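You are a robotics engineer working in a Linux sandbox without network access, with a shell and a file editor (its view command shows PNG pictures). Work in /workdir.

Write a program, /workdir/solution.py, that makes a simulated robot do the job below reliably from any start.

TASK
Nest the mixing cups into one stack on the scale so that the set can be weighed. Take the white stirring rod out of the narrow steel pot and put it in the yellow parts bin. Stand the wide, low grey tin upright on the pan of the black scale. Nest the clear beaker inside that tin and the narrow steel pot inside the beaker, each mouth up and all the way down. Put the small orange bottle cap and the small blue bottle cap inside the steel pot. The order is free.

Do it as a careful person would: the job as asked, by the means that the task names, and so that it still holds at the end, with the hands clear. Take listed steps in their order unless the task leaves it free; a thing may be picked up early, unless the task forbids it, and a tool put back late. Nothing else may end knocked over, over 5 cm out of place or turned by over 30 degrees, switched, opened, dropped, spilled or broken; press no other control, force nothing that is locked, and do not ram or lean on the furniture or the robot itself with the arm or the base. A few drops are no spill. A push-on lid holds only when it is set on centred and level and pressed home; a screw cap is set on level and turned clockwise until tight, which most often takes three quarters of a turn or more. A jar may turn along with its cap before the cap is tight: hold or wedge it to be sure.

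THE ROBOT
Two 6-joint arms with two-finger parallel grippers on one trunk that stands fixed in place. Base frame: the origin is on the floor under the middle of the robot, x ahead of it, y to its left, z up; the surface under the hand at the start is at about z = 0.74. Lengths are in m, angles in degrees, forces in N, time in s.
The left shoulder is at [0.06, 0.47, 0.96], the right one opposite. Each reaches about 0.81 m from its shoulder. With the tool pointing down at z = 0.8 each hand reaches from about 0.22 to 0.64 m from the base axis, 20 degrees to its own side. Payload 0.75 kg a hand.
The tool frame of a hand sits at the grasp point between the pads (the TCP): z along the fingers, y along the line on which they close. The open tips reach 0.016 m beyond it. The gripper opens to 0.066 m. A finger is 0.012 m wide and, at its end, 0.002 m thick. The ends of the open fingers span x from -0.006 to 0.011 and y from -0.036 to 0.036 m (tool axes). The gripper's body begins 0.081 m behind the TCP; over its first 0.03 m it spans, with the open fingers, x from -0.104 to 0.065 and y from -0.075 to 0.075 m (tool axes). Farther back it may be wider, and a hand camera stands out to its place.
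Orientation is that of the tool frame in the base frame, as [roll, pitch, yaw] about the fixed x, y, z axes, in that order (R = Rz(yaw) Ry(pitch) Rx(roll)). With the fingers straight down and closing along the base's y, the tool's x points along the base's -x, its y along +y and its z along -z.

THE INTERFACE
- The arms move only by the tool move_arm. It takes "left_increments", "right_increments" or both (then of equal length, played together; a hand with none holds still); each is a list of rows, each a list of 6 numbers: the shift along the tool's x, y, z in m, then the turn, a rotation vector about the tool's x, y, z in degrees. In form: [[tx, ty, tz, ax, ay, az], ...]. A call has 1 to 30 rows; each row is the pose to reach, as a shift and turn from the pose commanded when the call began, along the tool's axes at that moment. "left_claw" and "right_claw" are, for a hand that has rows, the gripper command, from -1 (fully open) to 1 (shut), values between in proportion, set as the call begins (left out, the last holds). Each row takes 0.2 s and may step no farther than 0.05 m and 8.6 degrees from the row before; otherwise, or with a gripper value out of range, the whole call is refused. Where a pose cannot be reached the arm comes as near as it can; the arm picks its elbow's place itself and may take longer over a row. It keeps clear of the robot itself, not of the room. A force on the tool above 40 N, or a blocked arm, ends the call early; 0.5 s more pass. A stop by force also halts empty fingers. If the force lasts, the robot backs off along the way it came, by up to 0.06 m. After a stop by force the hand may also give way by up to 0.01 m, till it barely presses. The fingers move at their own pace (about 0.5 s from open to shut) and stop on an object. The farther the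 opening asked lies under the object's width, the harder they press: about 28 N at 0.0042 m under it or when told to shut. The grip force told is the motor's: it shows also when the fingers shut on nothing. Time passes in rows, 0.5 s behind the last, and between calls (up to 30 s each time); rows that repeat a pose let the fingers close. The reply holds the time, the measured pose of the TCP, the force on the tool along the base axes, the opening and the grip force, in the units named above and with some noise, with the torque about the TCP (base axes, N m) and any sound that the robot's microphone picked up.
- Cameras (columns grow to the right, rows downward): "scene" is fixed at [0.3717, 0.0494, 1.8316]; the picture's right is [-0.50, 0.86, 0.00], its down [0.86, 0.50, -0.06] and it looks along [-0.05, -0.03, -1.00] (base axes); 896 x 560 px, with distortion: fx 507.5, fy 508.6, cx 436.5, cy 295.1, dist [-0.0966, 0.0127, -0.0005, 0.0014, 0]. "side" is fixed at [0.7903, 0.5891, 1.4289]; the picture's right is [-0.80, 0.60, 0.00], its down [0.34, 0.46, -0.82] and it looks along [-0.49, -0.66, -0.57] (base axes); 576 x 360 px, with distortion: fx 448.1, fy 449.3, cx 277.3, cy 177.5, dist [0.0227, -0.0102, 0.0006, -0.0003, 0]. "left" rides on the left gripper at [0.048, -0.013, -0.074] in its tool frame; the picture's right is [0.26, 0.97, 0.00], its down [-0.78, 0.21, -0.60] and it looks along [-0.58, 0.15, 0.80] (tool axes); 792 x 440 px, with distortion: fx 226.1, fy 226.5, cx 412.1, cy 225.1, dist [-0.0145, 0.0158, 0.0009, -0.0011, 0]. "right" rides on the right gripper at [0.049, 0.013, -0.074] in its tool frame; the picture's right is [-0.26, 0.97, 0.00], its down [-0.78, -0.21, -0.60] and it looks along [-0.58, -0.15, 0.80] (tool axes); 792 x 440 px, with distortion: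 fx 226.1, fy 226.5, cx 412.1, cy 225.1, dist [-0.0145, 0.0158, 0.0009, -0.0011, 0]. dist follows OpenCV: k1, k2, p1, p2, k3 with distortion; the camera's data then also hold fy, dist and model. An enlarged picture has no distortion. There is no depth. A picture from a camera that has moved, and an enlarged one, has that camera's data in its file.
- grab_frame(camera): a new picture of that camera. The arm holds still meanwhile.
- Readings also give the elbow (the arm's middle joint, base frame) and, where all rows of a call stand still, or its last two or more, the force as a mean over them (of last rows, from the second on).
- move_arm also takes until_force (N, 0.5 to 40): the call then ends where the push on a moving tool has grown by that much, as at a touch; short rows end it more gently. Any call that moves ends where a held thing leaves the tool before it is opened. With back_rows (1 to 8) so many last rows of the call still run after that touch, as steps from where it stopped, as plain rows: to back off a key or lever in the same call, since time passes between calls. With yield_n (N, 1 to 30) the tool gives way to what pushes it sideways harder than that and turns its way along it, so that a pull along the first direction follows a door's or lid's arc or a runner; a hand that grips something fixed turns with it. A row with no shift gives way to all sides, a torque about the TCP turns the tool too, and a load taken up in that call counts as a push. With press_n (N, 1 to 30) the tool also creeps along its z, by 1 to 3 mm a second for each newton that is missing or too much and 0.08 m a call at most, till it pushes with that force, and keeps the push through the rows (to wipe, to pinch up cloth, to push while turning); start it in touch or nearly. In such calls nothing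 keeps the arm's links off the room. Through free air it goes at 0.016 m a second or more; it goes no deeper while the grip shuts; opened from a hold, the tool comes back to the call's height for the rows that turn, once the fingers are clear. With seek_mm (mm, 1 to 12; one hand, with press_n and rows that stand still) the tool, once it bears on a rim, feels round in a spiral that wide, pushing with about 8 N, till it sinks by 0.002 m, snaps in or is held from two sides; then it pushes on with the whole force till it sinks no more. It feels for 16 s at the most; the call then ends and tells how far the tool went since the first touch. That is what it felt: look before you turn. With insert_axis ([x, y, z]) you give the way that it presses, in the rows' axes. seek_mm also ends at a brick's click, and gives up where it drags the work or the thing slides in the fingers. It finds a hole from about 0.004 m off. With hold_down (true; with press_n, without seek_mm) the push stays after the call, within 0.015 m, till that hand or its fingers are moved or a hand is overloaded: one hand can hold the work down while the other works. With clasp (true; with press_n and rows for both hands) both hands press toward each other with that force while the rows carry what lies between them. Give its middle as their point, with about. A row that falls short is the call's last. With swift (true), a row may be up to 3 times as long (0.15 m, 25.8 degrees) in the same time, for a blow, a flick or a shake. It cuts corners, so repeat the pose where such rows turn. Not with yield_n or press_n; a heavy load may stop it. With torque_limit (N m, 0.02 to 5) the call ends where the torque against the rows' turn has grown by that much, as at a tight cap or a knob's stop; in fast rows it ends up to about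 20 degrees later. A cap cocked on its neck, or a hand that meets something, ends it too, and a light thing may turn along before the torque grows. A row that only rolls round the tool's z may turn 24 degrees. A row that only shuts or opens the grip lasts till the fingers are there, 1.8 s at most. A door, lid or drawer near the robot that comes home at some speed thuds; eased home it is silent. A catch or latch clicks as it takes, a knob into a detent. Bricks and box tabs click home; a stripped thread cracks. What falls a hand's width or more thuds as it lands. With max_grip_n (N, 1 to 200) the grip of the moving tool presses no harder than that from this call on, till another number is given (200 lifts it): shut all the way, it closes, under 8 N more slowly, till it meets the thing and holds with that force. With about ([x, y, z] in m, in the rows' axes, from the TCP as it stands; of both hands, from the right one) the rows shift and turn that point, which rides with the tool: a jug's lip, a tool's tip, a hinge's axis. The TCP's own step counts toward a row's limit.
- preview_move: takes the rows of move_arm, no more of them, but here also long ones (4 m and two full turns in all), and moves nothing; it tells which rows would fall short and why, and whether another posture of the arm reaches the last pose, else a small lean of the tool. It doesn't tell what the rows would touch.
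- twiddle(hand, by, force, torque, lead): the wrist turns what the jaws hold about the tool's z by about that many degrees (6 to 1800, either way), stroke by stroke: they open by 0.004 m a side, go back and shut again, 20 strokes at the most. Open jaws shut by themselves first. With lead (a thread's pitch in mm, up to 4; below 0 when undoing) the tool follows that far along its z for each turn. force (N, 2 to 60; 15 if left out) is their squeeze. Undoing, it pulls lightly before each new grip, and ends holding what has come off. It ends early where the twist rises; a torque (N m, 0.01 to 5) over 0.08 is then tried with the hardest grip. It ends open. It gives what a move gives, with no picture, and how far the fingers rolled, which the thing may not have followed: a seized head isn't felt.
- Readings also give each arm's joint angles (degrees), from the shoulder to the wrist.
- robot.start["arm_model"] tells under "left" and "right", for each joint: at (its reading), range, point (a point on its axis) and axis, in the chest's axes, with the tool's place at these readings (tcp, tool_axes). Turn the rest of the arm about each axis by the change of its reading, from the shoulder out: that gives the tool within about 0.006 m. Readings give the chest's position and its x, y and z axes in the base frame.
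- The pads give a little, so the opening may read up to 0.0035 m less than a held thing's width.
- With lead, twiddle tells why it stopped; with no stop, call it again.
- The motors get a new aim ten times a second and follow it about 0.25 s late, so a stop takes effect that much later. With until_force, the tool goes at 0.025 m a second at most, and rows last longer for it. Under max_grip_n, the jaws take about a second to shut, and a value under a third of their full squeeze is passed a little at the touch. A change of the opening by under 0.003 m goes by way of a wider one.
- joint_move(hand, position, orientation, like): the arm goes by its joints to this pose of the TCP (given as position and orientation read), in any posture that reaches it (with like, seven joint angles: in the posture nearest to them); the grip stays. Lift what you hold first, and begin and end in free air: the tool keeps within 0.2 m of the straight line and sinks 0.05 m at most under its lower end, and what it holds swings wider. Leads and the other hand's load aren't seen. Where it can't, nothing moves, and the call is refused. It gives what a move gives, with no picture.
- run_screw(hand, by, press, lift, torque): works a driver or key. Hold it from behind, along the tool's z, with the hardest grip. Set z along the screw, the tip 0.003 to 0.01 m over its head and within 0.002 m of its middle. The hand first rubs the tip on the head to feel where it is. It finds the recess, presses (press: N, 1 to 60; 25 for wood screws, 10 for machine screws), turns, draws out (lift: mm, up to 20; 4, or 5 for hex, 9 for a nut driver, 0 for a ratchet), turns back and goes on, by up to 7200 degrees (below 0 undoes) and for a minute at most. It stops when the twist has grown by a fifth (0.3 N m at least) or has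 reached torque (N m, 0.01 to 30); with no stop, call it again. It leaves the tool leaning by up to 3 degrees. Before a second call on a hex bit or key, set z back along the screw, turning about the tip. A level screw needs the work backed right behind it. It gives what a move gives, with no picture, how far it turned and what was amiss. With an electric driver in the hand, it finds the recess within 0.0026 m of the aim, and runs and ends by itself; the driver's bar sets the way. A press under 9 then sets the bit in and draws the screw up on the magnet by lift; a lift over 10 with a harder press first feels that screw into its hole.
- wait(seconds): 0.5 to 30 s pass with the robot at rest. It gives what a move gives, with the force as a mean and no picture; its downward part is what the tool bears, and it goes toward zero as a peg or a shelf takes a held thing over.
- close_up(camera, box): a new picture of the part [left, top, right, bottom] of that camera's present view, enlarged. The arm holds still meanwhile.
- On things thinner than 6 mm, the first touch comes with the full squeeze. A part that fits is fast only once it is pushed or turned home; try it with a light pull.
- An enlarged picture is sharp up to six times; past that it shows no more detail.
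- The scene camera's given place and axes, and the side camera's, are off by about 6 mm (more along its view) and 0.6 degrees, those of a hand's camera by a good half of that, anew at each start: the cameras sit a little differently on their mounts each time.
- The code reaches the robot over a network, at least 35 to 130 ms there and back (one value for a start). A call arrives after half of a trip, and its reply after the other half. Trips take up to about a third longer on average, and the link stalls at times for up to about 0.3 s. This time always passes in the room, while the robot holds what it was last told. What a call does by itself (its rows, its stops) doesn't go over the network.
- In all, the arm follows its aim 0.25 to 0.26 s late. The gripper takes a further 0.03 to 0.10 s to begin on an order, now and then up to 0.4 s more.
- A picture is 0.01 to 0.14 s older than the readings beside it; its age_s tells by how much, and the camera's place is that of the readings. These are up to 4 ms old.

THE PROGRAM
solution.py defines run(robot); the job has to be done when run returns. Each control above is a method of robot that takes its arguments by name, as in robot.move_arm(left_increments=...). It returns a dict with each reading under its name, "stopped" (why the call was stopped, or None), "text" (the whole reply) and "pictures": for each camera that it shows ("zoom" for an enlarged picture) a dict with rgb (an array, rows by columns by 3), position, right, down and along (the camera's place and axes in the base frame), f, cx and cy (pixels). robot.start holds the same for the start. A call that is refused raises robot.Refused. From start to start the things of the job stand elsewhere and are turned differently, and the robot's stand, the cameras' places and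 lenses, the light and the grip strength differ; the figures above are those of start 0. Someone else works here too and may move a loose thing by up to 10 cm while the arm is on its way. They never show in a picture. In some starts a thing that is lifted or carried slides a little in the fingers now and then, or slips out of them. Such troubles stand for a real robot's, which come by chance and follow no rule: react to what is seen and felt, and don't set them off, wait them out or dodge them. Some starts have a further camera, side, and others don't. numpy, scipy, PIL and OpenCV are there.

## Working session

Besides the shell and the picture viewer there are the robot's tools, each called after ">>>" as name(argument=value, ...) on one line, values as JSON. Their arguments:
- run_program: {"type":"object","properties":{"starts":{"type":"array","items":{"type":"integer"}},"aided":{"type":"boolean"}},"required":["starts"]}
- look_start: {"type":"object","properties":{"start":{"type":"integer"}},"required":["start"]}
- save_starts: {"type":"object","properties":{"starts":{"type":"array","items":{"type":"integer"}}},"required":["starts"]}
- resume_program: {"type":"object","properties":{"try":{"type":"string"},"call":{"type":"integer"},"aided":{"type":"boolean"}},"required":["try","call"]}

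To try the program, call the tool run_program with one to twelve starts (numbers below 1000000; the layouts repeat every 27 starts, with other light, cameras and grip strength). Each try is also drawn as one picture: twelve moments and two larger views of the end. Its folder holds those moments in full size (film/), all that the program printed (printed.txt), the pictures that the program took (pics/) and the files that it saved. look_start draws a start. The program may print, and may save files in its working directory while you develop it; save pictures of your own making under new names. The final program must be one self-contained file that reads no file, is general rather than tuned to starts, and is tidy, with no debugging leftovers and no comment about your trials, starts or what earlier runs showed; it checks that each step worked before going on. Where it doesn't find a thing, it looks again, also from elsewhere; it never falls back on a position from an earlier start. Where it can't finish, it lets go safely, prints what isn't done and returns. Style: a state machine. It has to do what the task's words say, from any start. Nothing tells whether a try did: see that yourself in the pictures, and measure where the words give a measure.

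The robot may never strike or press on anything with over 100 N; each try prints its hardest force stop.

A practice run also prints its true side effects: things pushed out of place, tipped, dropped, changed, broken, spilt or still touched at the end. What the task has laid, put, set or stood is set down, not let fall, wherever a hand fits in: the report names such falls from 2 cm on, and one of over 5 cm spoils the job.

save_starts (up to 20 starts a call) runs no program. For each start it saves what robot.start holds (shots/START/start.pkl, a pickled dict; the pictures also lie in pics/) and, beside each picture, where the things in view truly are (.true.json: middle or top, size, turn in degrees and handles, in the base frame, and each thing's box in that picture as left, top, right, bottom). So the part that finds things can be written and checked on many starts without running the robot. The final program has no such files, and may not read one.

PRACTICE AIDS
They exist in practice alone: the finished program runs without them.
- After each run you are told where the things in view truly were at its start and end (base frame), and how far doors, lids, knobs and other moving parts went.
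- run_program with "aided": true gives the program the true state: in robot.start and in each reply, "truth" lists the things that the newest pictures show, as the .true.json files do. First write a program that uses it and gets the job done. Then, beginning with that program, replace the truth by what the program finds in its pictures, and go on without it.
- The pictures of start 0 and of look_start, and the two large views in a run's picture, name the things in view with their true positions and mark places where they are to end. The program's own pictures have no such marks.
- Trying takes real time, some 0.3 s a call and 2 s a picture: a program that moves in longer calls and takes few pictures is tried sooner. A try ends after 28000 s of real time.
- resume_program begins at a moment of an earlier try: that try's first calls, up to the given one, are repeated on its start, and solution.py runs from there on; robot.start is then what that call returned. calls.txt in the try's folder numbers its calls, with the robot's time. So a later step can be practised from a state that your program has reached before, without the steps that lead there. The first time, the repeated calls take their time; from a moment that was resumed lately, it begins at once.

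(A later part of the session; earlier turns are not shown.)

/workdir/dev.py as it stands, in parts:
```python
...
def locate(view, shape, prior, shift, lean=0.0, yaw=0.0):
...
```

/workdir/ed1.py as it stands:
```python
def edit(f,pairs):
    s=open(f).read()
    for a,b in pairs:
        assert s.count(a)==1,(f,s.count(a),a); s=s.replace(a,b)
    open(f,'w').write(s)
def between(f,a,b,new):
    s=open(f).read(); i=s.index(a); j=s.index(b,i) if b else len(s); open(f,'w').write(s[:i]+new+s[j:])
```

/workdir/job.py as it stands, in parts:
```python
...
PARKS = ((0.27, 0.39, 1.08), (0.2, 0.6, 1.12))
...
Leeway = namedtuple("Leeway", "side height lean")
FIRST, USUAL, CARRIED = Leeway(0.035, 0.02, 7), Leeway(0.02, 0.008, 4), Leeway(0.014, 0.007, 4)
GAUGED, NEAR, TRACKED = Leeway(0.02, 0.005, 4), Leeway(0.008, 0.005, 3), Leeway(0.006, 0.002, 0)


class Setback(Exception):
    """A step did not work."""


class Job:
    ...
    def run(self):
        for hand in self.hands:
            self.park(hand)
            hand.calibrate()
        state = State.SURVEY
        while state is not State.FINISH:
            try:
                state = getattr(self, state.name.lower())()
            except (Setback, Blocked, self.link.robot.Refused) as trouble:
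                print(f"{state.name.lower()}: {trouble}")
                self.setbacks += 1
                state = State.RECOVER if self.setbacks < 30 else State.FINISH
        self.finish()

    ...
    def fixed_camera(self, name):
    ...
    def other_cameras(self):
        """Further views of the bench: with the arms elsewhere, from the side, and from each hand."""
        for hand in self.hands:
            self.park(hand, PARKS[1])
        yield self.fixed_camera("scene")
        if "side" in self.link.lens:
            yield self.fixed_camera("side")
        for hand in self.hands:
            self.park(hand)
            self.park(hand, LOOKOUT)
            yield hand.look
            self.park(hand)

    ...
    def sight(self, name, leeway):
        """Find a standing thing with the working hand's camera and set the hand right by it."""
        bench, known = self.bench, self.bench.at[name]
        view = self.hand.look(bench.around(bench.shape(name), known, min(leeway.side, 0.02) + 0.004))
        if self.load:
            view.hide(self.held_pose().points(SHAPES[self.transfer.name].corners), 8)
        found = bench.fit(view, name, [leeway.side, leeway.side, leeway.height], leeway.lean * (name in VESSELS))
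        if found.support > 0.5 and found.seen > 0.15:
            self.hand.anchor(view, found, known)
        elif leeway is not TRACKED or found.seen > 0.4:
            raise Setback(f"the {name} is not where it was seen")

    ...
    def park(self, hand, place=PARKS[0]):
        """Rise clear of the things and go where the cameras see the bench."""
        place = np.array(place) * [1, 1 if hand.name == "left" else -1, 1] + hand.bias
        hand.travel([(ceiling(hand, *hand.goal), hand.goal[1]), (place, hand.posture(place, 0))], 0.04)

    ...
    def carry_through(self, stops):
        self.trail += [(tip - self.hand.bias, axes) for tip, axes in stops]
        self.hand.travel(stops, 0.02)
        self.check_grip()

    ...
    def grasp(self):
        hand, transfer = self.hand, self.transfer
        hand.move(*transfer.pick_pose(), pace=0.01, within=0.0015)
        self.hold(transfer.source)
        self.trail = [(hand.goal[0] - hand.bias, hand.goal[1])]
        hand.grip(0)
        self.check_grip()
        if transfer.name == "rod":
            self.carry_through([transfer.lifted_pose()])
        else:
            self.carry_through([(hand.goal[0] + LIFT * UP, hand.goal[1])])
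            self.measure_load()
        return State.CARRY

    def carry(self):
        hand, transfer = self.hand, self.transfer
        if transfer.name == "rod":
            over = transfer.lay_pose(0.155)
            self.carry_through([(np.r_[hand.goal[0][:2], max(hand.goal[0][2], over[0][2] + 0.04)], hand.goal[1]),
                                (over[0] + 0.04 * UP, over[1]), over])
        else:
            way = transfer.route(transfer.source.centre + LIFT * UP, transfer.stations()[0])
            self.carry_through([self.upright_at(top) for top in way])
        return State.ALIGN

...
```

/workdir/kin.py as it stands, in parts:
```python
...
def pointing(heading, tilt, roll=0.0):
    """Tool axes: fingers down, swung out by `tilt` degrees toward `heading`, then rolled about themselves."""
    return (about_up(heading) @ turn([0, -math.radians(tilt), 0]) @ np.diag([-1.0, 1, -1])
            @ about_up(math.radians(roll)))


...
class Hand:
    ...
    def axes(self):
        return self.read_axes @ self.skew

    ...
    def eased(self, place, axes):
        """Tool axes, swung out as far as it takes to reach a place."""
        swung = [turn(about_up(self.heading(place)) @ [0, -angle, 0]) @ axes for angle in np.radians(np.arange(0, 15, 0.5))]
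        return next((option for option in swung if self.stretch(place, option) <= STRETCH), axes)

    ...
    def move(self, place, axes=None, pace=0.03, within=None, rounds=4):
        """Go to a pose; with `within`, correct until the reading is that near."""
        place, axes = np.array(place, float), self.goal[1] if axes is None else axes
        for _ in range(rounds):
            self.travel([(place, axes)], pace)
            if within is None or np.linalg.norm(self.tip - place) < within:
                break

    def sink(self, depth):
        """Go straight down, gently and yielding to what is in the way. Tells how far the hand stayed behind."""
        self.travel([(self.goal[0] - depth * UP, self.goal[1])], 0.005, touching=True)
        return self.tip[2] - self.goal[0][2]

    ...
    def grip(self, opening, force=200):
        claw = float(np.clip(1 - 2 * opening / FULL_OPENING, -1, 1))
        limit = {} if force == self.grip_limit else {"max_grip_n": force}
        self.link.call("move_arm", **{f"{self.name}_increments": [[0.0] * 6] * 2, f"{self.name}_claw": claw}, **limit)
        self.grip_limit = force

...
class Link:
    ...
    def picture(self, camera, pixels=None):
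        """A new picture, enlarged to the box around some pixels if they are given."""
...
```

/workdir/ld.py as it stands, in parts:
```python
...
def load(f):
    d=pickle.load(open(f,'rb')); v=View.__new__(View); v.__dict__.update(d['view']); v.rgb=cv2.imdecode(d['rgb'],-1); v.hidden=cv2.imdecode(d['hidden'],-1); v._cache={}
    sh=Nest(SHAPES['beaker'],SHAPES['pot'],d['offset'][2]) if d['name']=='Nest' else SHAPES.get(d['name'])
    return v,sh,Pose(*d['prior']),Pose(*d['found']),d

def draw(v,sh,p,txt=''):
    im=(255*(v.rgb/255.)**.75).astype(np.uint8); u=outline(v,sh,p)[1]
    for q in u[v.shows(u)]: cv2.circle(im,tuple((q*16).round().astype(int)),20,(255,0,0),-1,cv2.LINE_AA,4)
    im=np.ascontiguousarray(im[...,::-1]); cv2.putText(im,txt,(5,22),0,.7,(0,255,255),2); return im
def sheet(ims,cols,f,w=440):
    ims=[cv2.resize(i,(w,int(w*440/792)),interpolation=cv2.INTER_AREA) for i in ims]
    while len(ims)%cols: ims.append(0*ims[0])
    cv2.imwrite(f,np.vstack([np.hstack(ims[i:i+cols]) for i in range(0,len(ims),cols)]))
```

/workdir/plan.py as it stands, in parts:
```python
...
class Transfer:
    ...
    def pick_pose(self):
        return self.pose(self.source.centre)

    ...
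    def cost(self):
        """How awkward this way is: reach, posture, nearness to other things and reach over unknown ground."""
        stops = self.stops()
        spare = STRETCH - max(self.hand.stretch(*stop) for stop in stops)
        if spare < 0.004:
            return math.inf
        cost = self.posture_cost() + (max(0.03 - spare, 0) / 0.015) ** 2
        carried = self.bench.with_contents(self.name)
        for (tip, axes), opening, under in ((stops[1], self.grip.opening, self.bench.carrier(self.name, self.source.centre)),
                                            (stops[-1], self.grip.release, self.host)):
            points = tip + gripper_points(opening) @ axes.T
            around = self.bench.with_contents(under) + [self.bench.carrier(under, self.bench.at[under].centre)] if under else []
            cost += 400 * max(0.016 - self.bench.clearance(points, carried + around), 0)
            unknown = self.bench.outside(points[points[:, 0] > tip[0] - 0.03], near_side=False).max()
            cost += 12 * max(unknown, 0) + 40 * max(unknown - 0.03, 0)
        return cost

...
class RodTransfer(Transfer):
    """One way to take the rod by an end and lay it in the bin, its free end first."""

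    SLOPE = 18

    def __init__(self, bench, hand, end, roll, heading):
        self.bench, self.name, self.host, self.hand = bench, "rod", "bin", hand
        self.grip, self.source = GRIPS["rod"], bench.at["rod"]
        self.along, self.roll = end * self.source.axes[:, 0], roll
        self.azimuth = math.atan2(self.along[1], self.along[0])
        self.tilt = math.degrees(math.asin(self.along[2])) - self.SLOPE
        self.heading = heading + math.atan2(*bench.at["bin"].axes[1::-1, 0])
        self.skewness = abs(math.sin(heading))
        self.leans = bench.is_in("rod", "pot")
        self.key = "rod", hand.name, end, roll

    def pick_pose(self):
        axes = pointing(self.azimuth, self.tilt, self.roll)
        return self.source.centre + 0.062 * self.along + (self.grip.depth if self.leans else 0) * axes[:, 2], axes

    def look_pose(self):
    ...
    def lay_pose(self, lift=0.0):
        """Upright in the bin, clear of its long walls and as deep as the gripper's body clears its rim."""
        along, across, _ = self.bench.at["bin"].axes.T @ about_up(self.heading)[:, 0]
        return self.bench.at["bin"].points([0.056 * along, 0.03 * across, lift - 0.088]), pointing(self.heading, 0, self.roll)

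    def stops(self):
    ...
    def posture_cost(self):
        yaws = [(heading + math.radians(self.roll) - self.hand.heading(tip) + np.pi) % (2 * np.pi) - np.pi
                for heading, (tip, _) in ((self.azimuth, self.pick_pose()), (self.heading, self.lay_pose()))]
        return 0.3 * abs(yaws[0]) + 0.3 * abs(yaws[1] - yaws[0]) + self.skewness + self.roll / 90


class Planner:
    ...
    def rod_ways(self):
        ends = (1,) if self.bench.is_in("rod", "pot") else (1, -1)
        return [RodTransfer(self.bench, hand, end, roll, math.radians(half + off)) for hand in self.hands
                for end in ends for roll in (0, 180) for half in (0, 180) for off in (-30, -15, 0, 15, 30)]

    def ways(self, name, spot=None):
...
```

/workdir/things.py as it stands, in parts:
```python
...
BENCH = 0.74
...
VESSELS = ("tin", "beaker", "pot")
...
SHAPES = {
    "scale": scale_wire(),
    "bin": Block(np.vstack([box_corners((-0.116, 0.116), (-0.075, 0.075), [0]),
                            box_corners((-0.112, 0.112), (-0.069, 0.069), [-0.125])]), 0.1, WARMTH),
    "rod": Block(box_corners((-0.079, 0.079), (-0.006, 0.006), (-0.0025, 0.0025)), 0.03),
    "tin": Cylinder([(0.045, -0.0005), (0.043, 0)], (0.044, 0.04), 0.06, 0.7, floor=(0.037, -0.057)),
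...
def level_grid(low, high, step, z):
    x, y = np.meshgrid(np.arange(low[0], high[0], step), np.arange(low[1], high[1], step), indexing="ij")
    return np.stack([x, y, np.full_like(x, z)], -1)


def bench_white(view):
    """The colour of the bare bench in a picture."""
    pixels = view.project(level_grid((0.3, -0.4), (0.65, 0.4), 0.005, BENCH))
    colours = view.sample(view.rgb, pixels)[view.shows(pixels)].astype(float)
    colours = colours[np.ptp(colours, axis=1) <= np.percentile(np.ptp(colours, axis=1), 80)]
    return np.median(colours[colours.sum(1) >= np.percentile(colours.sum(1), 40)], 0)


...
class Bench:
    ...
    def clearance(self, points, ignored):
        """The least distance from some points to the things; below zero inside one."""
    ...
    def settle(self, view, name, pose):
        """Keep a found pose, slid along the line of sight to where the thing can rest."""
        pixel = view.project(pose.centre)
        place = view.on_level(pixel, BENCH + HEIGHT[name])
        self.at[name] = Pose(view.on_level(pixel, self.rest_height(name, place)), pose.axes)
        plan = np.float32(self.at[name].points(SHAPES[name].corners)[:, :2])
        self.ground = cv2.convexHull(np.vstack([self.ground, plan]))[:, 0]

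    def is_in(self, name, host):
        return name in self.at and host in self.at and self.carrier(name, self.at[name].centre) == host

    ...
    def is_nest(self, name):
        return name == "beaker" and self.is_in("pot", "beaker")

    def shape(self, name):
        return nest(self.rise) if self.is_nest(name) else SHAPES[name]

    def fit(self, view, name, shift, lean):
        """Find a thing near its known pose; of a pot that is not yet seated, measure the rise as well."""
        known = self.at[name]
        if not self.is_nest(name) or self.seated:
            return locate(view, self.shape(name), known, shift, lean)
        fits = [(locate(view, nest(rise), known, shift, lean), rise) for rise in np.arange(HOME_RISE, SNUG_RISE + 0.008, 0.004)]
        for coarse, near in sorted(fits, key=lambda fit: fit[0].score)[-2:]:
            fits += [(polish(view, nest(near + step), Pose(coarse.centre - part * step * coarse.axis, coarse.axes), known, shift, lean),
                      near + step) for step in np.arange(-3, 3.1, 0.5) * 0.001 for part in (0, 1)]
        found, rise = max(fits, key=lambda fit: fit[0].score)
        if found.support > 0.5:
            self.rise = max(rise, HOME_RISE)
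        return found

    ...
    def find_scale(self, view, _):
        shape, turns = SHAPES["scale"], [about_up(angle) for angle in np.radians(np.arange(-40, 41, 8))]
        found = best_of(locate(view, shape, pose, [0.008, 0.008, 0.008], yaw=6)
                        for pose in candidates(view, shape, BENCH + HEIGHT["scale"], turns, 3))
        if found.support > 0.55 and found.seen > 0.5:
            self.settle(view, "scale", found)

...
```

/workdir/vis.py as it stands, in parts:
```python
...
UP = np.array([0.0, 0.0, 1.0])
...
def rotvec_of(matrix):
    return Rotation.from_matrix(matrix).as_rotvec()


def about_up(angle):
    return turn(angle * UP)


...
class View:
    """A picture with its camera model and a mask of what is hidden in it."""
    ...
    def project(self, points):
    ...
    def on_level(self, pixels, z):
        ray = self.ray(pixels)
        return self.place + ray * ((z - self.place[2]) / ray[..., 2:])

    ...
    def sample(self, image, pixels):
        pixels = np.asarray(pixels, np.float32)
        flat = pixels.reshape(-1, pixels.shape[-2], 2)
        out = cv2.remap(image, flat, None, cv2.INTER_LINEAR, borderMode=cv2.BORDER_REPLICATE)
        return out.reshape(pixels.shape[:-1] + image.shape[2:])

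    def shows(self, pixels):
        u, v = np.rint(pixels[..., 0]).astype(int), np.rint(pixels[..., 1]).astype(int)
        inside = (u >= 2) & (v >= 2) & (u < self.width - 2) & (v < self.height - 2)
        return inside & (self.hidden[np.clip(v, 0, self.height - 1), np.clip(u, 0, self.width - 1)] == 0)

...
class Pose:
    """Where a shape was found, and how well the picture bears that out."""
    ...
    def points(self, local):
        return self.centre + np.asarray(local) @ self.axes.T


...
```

View /workdir/v/a.png

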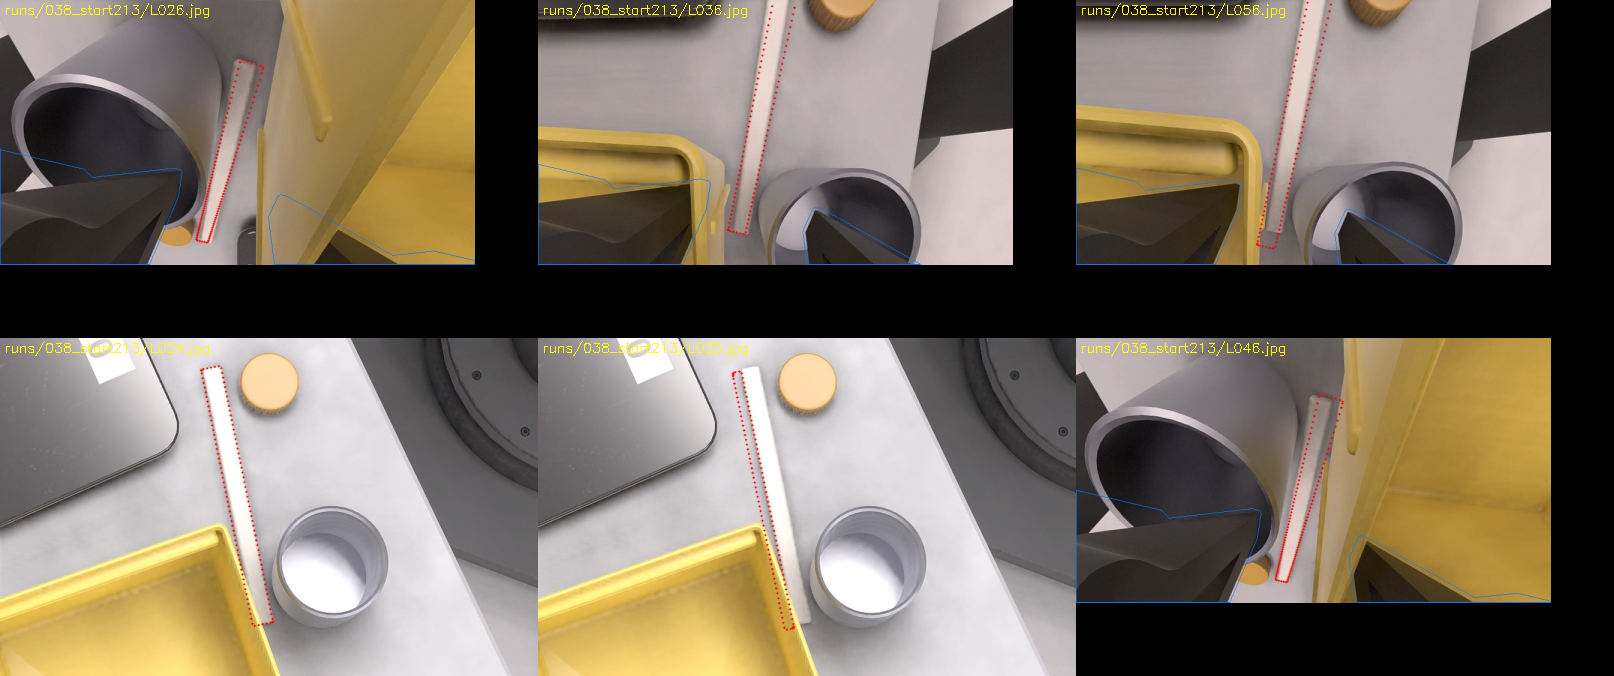

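```bash
cd /workdir && cat t18.py ld.py; python - <<'E'
from ed1 import *
edit('things.py',[
('''    """The colour of the bare bench in a picture."""
    pixels = view.project(level_grid((0.3, -0.4), (0.65, 0.4), 0.005, BENCH))
    colours = view.sample(view.rgb, pixels)[view.shows(pixels)].astype(float)
''','''    """The colour of the bare bench in a picture; where it is all hidden, that of the picture itself."""
    pixels = view.project(level_grid((0.3, -0.4), (0.65, 0.4), 0.005, BENCH))
    shown = view.shows(pixels)
    colours = np.float64(view.sample(view.rgb, pixels)[shown] if shown.any() else view.rgb.reshape(-1, 3))
'''),
('''            return locate(view, self.shape(name), known, shift, lean)
''','''            return locate(view, self.shape(name), known, shift, lean * (name in VESSELS), 7 * (name == "rod"))
'''),
('''        if found.support > 0.55 and found.seen > 0.5:
            self.settle(view, "scale", found)''','''        if found and found.support > 0.55 and found.seen > 0.5:
            self.settle(view, "scale", found)'''),
])
edit('job.py',[
('leeway.lean * (name in VESSELS))','leeway.lean)'),
('''        """Further views of the bench: with the arms elsewhere, from the side, and from each hand."""
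        for hand in self.hands:
            self.park(hand, PARKS[1])
        yield self.fixed_camera("scene")
        if "side" in self.link.lens:
            yield self.fixed_camera("side")
''','''        """Further views of the bench: from the side, with the arms elsewhere, and from each hand."""
        for place, names in zip(PARKS, (("side",), ("scene", "side"))):
            for hand in self.hands:
                self.park(hand, place)
            yield from (self.fixed_camera(name) for name in names if name in self.link.lens)
'''),
('''            except (Setback, Blocked, self.link.robot.Refused) as trouble:
''','''            except (Setback, Blocked, self.link.robot.Refused, *UNUSABLE_PICTURE) as trouble:
'''),
('''class Setback(Exception):''','''UNUSABLE_PICTURE = (LookupError, ValueError, cv2.error)  # raised where a picture leaves nothing to fit


class Setback(Exception):'''),
('''Leeway(0.006, 0.002, 0)


UNUS''','''Leeway(0.006, 0.002, 0)
UNUS'''),
('''        self.trail = [(hand.goal[0] - hand.bias, hand.goal[1])]
        hand.grip(0)
''','''        self.trail = [(hand.goal[0] - hand.bias, hand.goal[1])]
        if transfer.name == "rod" and not transfer.leans:
            hand.sink(0.008)
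        hand.grip(0)
'''),
('''            over = transfer.lay_pose(0.155)
            self.carry_through([(np.r_[hand.goal[0][:2], max(hand.goal[0][2], over[0][2] + 0.04)], hand.goal[1]),
                                (over[0] + 0.04 * UP, over[1]), over])
''','''            over = transfer.lay_pose(0.195)
            high = np.r_[hand.goal[0][:2], max(hand.goal[0][2], over[0][2])]
            self.carry_through([(high, hand.eased(high, hand.goal[1])), over, transfer.lay_pose(0.155)])
'''),
])
edit('plan.py',[
('''            cost += 400 * max(0.016 - self.bench.clearance(points, carried + around), 0)
''','''            gap = self.bench.clearance(points, carried + around)
            cost += 400 * max(0.016 - gap, 0) if gap > 0 else math.inf
'''),
('''    """One way to take the rod by an end and lay it in the bin, its free end first."""

    SLOPE = 18

    def __init__(self, bench, hand, end, roll, heading):
''','''    """One way to lay the rod in the bin. It is held `offset` from its middle, and hangs down from there by `slope`."""

    END, SLOPE = 0.062, 18

    def __init__(self, bench, hand, end, offset, slope, roll, heading):
'''),
('''        self.along, self.roll = end * self.source.axes[:, 0], roll
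''','''        self.along, self.offset, self.roll = end * self.source.axes[:, 0], offset, roll
'''),
('''math.asin(self.along[2])) - self.SLOPE
''','''math.asin(self.along[2])) - slope
        self.levelness = 1 - offset * slope / (self.END * self.SLOPE)
'''),
('self.key = "rod", hand.name, end, roll','self.key = "rod", hand.name, end, offset, roll'),
('''        return self.source.centre + 0.062 * self.along + (self.grip.depth if self.leans else 0) * axes[:, 2], axes
''','''        depth = self.grip.depth if self.leans else -0.003
        return self.source.centre + self.offset * self.along + depth * axes[:, 2], axes
'''),
('''        along, across, _ = self.bench.at["bin"].axes.T @ about_up(self.heading)[:, 0]
        return self.bench.at["bin"].points([0.056 * along, 0.03 * across, lift - 0.088]), pointing(self.heading, 0, self.roll)
''','''        inside = self.bench.at["bin"]
        along, across, _ = self.offset * inside.axes.T @ about_up(self.heading)[:, 0]
        return inside.points([0.9 * along, 0.48 * across, lift - 0.088]), pointing(self.heading, 0, self.roll)
'''),
('''+ self.skewness + self.roll / 90
''','''+ self.skewness + self.roll / 90 + 2 * self.levelness
'''),
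('''        ends = (1,) if self.bench.is_in("rod", "pot") else (1, -1)
        return [RodTransfer(self.bench, hand, end, roll, math.radians(half + off)) for hand in self.hands
                for end in ends for roll in (0, 180) for half in (0, 180) for off in (-30, -15, 0, 15, 30)]
''','''        """By its upper end out of the pot; by whatever part is free where it lies."""
        holds = [(1, RodTransfer.END, RodTransfer.SLOPE)]
        if not self.bench.is_in("rod", "pot"):
            holds = [(end, part * RodTransfer.END, slope) for end in (1, -1) for part in (1, 0.5, 0)
                     for slope in (RodTransfer.SLOPE, 0)]
        return [RodTransfer(self.bench, hand, *hold, roll, math.radians(half + off)) for hand in self.hands
                for hold in holds for roll in (0, 180) for half in (0, 180) for off in (-30, -15, 0, 15, 30)]
'''),
])
E
cat > t41.py <<'E'
import pickle,sys,cv2,numpy as np,glob
from things import *
for f in sys.argv[1:]:
    d=pickle.load(open(f,'rb'))
    v=View.__new__(View); v.__dict__.update(d['view']); v.rgb=cv2.imdecode(d['rgb'],1); v.hidden=cv2.imdecode(d['hidden'],0); v._cache={}
    prior=Pose(*d['prior'])
    for lean,yaw in ((0,0),(0,7),(4,7)):
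        r=locate(v,SHAPES['rod'],prior,d['args'][0],lean,yaw)
        print(f[-22:],lean,yaw,np.round((r.centre-prior.centre)*1000,1),np.round(np.degrees(rotvec_of(r.axes@prior.axes.T)),1),'%.2f %.2f'%(r.support,r.seen))
E
python t41.py $(for r in 213 198 189 203; do grep -h "fit rod" runs/038_start$r/log.txt | head -3 | awk -v r=$r '{print "runs/038_start" r "/" $1 ".pkl"}'; done)
```

```text
from t10 import *
from plan import *
import sys,time
class R: pass
Hand.clears_robot=lambda *a: True
def world(s):
    r=R(); r.start=start(s); L=Link(r); hands=[Hand(L,'left'),Hand(L,'right')]; th=things(s); B=Bench(); v=L.lens['scene']
    for h,sg in zip(hands,(1,-1)):
        p=np.array([.27,sg*.39,1.08]); q=h.path(h.tip,h.joints(),[(p,h.posture(p,0))],.04)[-1]; at,A,_,_=h.chain.forward(q)
        L.reading=dict(L.reading); L.reading[h.name+'_position']=at; L.reading[h.name+'_orientation']=Rotation.from_matrix(A).as_euler('xyz',degrees=True)
        j=np.zeros(7); j[h.chain.used]=np.degrees(q); L.reading[h.name+'_joint angles']=j; h.goal=p,A
    for n,k in {'scale':'bench scale pan','bin':'repair kit bin','tin':'scrap tin','beaker':'lab beaker','pot':'stirrer pot','blue cap':'blue','orange cap':'orange'}.items():
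        t=th[k]; B.settle(v,n,Pose(np.r_[(t.get('centre') or t['top'])[:2],BENCH+HEIGHT[n]],about_up(math.radians(t['yaw']+90))))
    B.at['rod']=leaning_rod(B.at['pot'],-np.pi/2); return B,hands
if __name__=='__main__':
  for s in range(int(sys.argv[1]),int(sys.argv[2])):
    B,hands=world(s); P=Planner(B,hands); o='%2d'%s; t0=time.time()
    for i in range(11):
        t=P.next()
        if not t: break
        if isinstance(t,Push): o+=' | push %s t%d'%(t.hand.name[0],t.tilt); B.seated=True; B.rise=HOME_RISE
        elif t.name=='rod':
            o+=' rod %s c%.1f'%(t.hand.name[0],t.cost()); B.at['rod']=Pose(B.at['bin'].centre-.1185*UP,B.at['bin'].axes)
        else:
            o+=' | %s%s %s%d%s%s %.1f%s'%(t.name[:3],'' if t.host else '>%.2f,%.2f'%tuple(t.target[:2]),t.hand.name[0],t.tilt,'y%.0f'%np.degrees(t.yaw) if t.yaw else '','+' if t.side>0 else '-' if t.side else '',t.cost(),' S%.0f'%(np.linalg.norm(t.stations()[0]-t.hover())*1000) if t.host=='tin' else '')
            B.relocate(t.name,t.target-(.06*UP if t.name in CAPS and t.host else 0))
    print(o,'%.0fs'%(time.time()-t0),[n for n in HOST if not B.is_done(n)] or '',flush=True)
from things import *
import pickle
np.set_printoptions(suppress=True,precision=1,linewidth=200)
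def load(f):
    d=pickle.load(open(f,'rb')); v=View.__new__(View); v.__dict__.update(d['view']); v.rgb=cv2.imdecode(d['rgb'],-1); v.hidden=cv2.imdecode(d['hidden'],-1); v._cache={}
    sh=Nest(SHAPES['beaker'],SHAPES['pot'],d['offset'][2]) if d['name']=='Nest' else SHAPES.get(d['name'])
    return v,sh,Pose(*d['prior']),Pose(*d['found']),d

def draw(v,sh,p,txt=''):
    im=(255*(v.rgb/255.)**.75).astype(np.uint8); u=outline(v,sh,p)[1]
    for q in u[v.shows(u)]: cv2.circle(im,tuple((q*16).round().astype(int)),20,(255,0,0),-1,cv2.LINE_AA,4)
    im=np.ascontiguousarray(im[...,::-1]); cv2.putText(im,txt,(5,22),0,.7,(0,255,255),2); return im
def sheet(ims,cols,f,w=440):
    ims=[cv2.resize(i,(w,int(w*440/792)),interpolation=cv2.INTER_AREA) for i in ims]
    while len(ims)%cols: ims.append(0*ims[0])
    cv2.imwrite(f,np.vstack([np.hstack(ims[i:i+cols]) for i in range(0,len(ims),cols)]))
/038_start213/L026.pkl 0 0 [ 2.   2.4 -1.3] [-0.  0.  0.] 0.47 1.00
/038_start213/L026.pkl 0 7 [  2.4  -0.8 -12. ] [-0.  -0.   2.9] 0.87 1.00
/038_start213/L026.pkl 4 7 [ 2.  -1.9 -8.7] [-3.3 -0.2  2.8] 0.88 1.00
/038_start213/L036.pkl 0 0 [ 1.2  1.4 -1.4] [-0.  0.  0.] 0.42 0.79
/038_start213/L036.pkl 0 7 [  2.2   4.  -13.1] [-0.   0.   2.8] 0.89 0.84
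/038_start213/L036.pkl 4 7 [  2.4   4.9 -12.7] [-3.2  0.6  2.9] 0.91 0.84
/038_start213/L046.pkl 0 0 [4.  2.8 0.4] [0. 0. 0.] 0.50 1.00
/038_start213/L046.pkl 0 7 [  1.9  -2.4 -11.1] [ 0.  -0.   2.6] 0.89 1.00
/038_start213/L046.pkl 4 7 [ 1.8 -2.7 -8.5] [-3.2  0.9  2.5] 0.90 1.00
/038_start198/L026.pkl 0 0 [-13.6   9.9  -5.9] [ 0. -0.  0.] 0.49 1.00
/038_start198/L026.pkl 0 7 [-6.3 11.6  0.1] [-0.   0.   0.6] 0.57 1.00
/038_start198/L026.pkl 4 7 [-7.3 12.1 -4.5] [-2.9  1.7  1.4] 0.57 1.00
/038_start198/L036.pkl 0 0 [-8.2 10.3 -6. ] [ 0. -0.  0.] 0.48 1.00
/038_start198/L036.pkl 0 7 [-6.9 12.6 -3.6] [-0.   0.   0.5] 0.56 1.00
/038_start198/L036.pkl 4 7 [-6.3 13.7 -2.9] [1.3 0.9 0.3] 0.58 1.00
/038_start198/L046.pkl 0 0 [ -9.1  10.3 -10.2] [ 0. -0.  0.] 0.44 1.00
/038_start198/L046.pkl 0 7 [-7.6 11.9 -6.4] [-0.   0.   0.7] 0.58 1.00
/038_start198/L046.pkl 4 7 [-6.8 11.2 -2. ] [-2.9  1.4  1.4] 0.60 1.00
/038_start189/L030.pkl 0 0 [ 8.3 21.5 -6.5] [ 0. -0. -0.] 0.46 0.93
/038_start189/L030.pkl 0 7 [ 5.5 20.8 -7.6] [ 0.  -0.  -2.8] 0.75 0.96
/038_start189/L030.pkl 4 7 [ 4.8 18.5 -8. ] [ 0.7 -1.8 -2.6] 0.74 1.00
/038_start189/L042.pkl 0 0 [ 4.8 11.8 -6. ] [-0. -0. -0.] 0.46 1.00
/038_start189/L042.pkl 0 7 [ 2.6 13.1 -8. ] [-0.  -0.  -2.7] 0.70 1.00
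/038_start189/L042.pkl 4 7 [ 2.2 10.7 -9.3] [-0.7 -3.3 -2.6] 0.70 1.00
/038_start189/L056.pkl 0 0 [-3.  14.   6.4] [-0. -0. -0.] 0.43 0.85
/038_start189/L056.pkl 0 7 [ -0.6  24.7 -14.3] [ 0.   0.  -2.9] 0.87 1.00
/038_start189/L056.pkl 4 7 [ -1.8  20.  -12.1] [ 2.1  3.2 -3. ] 0.90 0.96
/038_start203/L028.pkl 0 0 [14.8  7.  -2.4] [ 0. -0. -0.] 0.38 1.00
/038_start203/L028.pkl 0 7 [  9.    1.7 -13.5] [-0.  -0.   4.5] 0.90 1.00
/038_start203/L028.pkl 4 7 [  8.8   1.4 -11.4] [-3.4 -1.   4.3] 0.89 1.00
```

```bash
cd /workdir && python - <<'E'
import json,glob
f=sorted(glob.glob('shots/0/pics/*scene*.true.json'))[0]
d=json.load(open(f)); d=d if isinstance(d,list) else d.get('things',d)
for t in d:
    if 'rod' in t['name']: print(t)
from ld import *
ims=[]
for f in ['213/L026','213/L036','198/L026','198/L046','189/L030','203/L028']:
    v,sh,prior,found,d=load('runs/038_start%s.pkl'%f)
    r=locate(v,SHAPES['rod'],prior,d['args'][0],0,7); ims.append(draw(v,SHAPES['rod'],r,f))
sheet(ims,2,'v/a.png',700)
E
```

```text
{'name': 'stirring rod', 'centre': [0.319, 0.101, 0.816], 'size': [0.012, 0.005, 0.16], 'yaw': -90.0, 'tilt': 30, 'foot_top_z': [0.744, 0.888], 'box': [467, 305, 493, 324]}
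```

View /workdir/v/a.png

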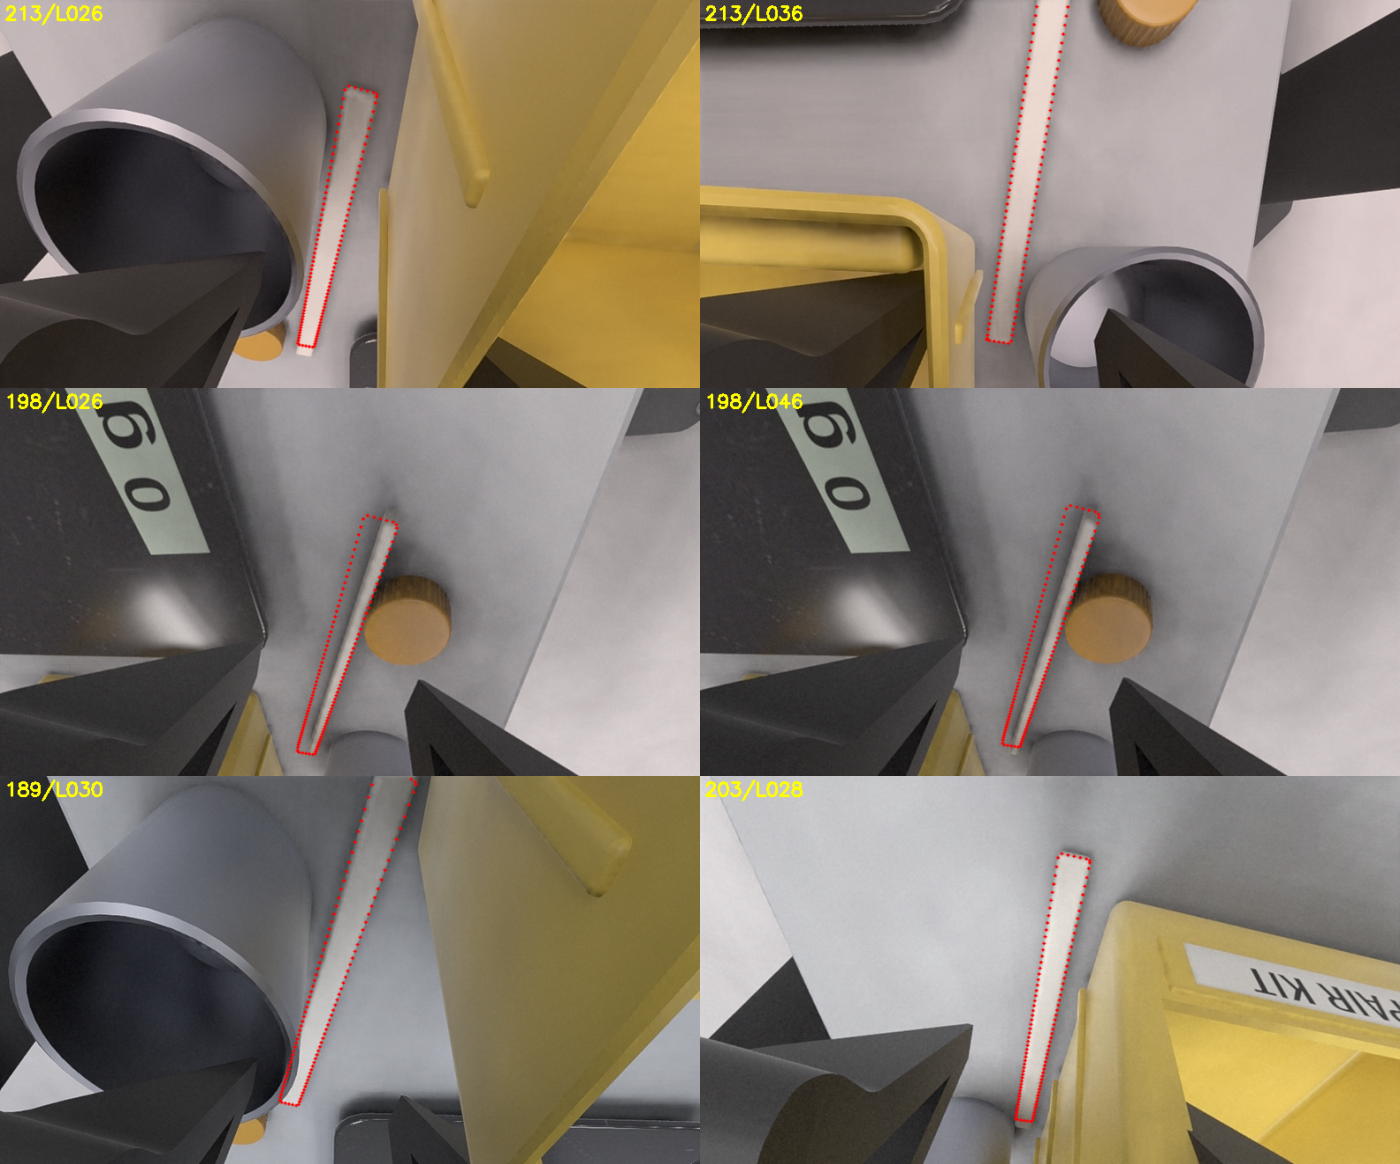

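```bash
cd /workdir && python - <<'E'
from ed1 import *
edit('things.py',[
('''        if not self.is_nest(name) or self.seated:
            return locate(view, self.shape(name), known, shift, lean * (name in VESSELS), 7 * (name == "rod"))
''','''        if name == "rod":  # too slim to show how far off it is
            found = locate(view, SHAPES[name], known, [*shift[:2], 0.015], yaw=7)
            found.centre = view.on_level(view.project(found.centre), known.centre[2])
            return found
        if not self.is_nest(name) or self.seated:
            return locate(view, self.shape(name), known, shift, lean * (name in VESSELS))
'''),
])
edit('plan.py',[
('''        depth = self.grip.depth if self.leans else -0.003
        return self.source.centre + self.offset * self.along + depth * axes[:, 2], axes
''','''        return self.source.centre + self.offset * self.along + (self.grip.depth if self.leans else 0) * axes[:, 2], axes
''')])
edit('job.py',[
('''        hand.move(*transfer.pick_pose(), pace=0.01, within=0.0015)
        self.hold(transfer.source)
        self.trail = [(hand.goal[0] - hand.bias, hand.goal[1])]
        if transfer.name == "rod" and not transfer.leans:
            hand.sink(0.008)
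''','''        tip, axes = transfer.pick_pose()
        if transfer.name == "rod" and not transfer.leans:
            hand.move(tip + 0.01 * UP, axes, pace=0.01, within=0.0015)
            hand.sink(0.02)
        else:
            hand.move(tip, axes, pace=0.01, within=0.0015)
        self.hold(transfer.source)
        self.trail = [(tip - hand.bias, axes)]
''')])
E
(python t18.py 0 14 > v/p1.txt 2>&1 &  python t18.py 14 27 > v/p2.txt 2>&1; wait); cat v/p1.txt v/p2.txt | cut -c1-230
```

```text
 0 rod l c0.3 | tin r12+ 0.3 | blu l26 2.1 | ora l8 0.3 | bea>0.30,-0.01 r12+ 1.0 | pot l12- 0.0 | push l t12 | bea r16+ 0.2 S95 8s 
 1 rod l c1.5 | tin r28+ 4.2 | blu l12 0.0 | ora l10 0.1 | bea>0.33,0.00 r12+ 0.5 | pot l12- 0.0 | push l t12 | bea l28- 2.8 S74 10s 
 2 rod l c0.4 | tin r20+ 1.3 | blu l20 0.7 | ora l12 0.6 | bea>0.33,0.00 r12+ 0.8 | pot l12- 0.0 | push l t12 | bea r26+ 2.1 S104 8s 
 3 rod l c2.8 | tin r30+ 5.4 | blu l24 1.5 | ora l10 0.1 | bea>0.38,0.00 r12+ 1.1 | pot l12- 0.0 | push l t12 | bea r36+ 6.7 S113 9s 
 4 rod l c0.4 | tin r28+ 3.7 | blu l12 0.0 | ora l10 0.1 | bea>0.33,-0.04 r10+ 0.4 | pot l14- 0.1 | push l t12 | bea l28- 3.4 S59 9s 
 5 rod l c0.4 | tin r28- 3.9 | blu l12 0.0 | ora l10 0.1 | bea>0.28,-0.02 r10+ 0.4 | pot l12- 0.0 | push l t12 | bea l18- 0.4 S67 8s 
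 6 rod l c2.1 | tin r18+ 1.1 | blu l22 1.1 | ora l10 0.1 | bea>0.33,-0.03 r16+ 0.7 | pot l12- 0.0 | push l t12 | bea r24+ 1.6 S102 8s 
 7 rod l c0.3 | tin r30+ 4.5 | blu l12 0.0 | ora l10 0.1 | bea>0.33,0.00 r12+ 0.9 | pot l12- 0.0 | push l t12 | bea l26- 2.6 S57 9s 
 8 rod l c0.8 | tin r22+ 1.5 | blu>0.38,-0.08 r12 0.7 | blu l22 1.5 | ora l10 0.1 | bea>0.38,0.00 r12+ 1.0 | pot l12- 0.0 | push l t12 | bea r26+ 2.4 S104 8s 
 9 rod l c0.9 | tin r22+ 1.7 | blu l18 0.4 | ora l10 0.1 | bea>0.33,0.00 r12+ 0.7 | pot l12- 0.0 | push l t12 | bea r26+ 2.7 S104 8s 
10 rod l c2.0 | tin r20+ 1.1 | blu l16 0.2 | ora l10 0.1 | bea>0.32,0.00 r12+ 0.6 | pot l12- 0.0 | push l t12 | bea r24+ 1.8 S102 9s 
11 rod l c1.4 | tin r12+ 0.2 | blu r16 0.2 | ora r16 0.2 | bea>0.46,-0.35 r14+ 0.5 | pot r14+ 0.1 | push r t12 | bea r12+ 0.0 S93 8s 
12 rod l c2.1 | tin r18+ 0.7 | blu l30 3.9 | ora l10 0.1 | bea>0.35,0.00 r12+ 0.7 | pot l12- 0.0 | push l t12 | bea r22+ 1.3 S100 6s 
13 rod l c2.2 | tin r18+ 0.9 | blu l22 1.2 | ora l10 0.1 | bea>0.33,-0.03 r12+ 0.7 | pot l12- 0.0 | push l t12 | bea r24+ 1.5 S102 8s 
14 rod l c0.3 | tin r30+ 4.4 | blu l16 0.2 | ora l12y30 2.1 | bea>0.33,0.00 r12+ 0.6 | pot l12- 0.0 | push l t12 | bea l26- 2.7 S42 9s 
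15 rod l c0.8 | tin r12+ 0.0 | blu r24 1.9 | ora l4 0.3 | bea>0.29,-0.02 r16+ 1.3 | pot l12- 0.0 | push l t12 | bea r14+ 0.0 S94 10s 
16 rod l c0.3 | tin>0.31,-0.10 r12+ 1.0 | tin l20- 0.7 | blu l20 0.7 | ora l12y30 2.1 | bea>0.33,-0.03 r12+ 0.4 | pot l12- 0.0 | push l t12 | bea l22- 1.3 S55 10s 
17 rod l c0.8 | tin r18+ 0.7 | blu l28 3.5 | ora l12 0.0 | bea>0.34,0.00 r12+ 0.7 | pot l12- 0.0 | push l t12 | bea r22+ 1.1 S100 7s 
18 rod l c2.0 | tin r12+ 0.2 | blu r18 0.4 | ora l4 0.3 | bea>0.28,-0.05 r14+ 1.1 | pot l12- 0.0 | push l t12 | bea r12+ 0.0 S93 9s 
19 rod l c0.3 | tin r24+ 2.0 | blu l12 0.0 | ora l12 0.0 | bea>0.28,-0.02 r12+ 0.8 | pot l12- 0.0 | push l t12 | bea l22- 1.0 S100 8s 
20 rod l c0.3 | tin r20+ 1.7 | blu l12 0.0 | ora l12 0.0 | bea>0.28,-0.05 r12+ 0.5 | pot l12- 0.0 | push l t12 | bea l22- 1.2 S100 9s 
21 rod l c2.1 | tin r26+ 3.4 | blu l12 0.0 | ora l10 0.1 | bea>0.33,-0.03 r12+ 0.9 | pot l12- 0.0 | push l t12 | bea l30- 3.6 S76 9s 
22 rod l c2.0 | tin r14+ 0.4 | blu l28 2.8 | ora l12 0.1 | bea>0.32,0.00 r12+ 1.0 | pot l12- 0.0 | push l t12 | bea r20+ 0.7 S98 8s 
23 rod l c2.1 | tin r20+ 1.3 | blu l16 0.2 | ora l10 0.1 | bea>0.32,0.00 r12+ 0.5 | pot l12- 0.0 | push l t12 | bea r24+ 2.1 S102 8s 
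24 rod l c2.1 | tin r28+ 3.7 | blu l28 2.9 | ora l10 0.5 | bea>0.38,0.00 r12+ 0.9 | pot l12- 0.0 | push l t12 | bea r32+ 5.0 S112 9s 
25 rod l c0.3 | tin r12+ 0.2 | blu l24 1.7 | ora l10y15 1.3 | bea>0.29,-0.02 r12+ 0.6 | pot l12- 0.0 | push l t12 | bea r14+ 0.0 S94 8s 
26 rod l c4.4 | tin r30+ 3.9 | blu l26 2.2 | ora l10 0.1 | bea>0.38,0.00 r12+ 0.7 | pot l12- 0.0 | push l t12 | bea r34+ 5.6 S113 9s 
```

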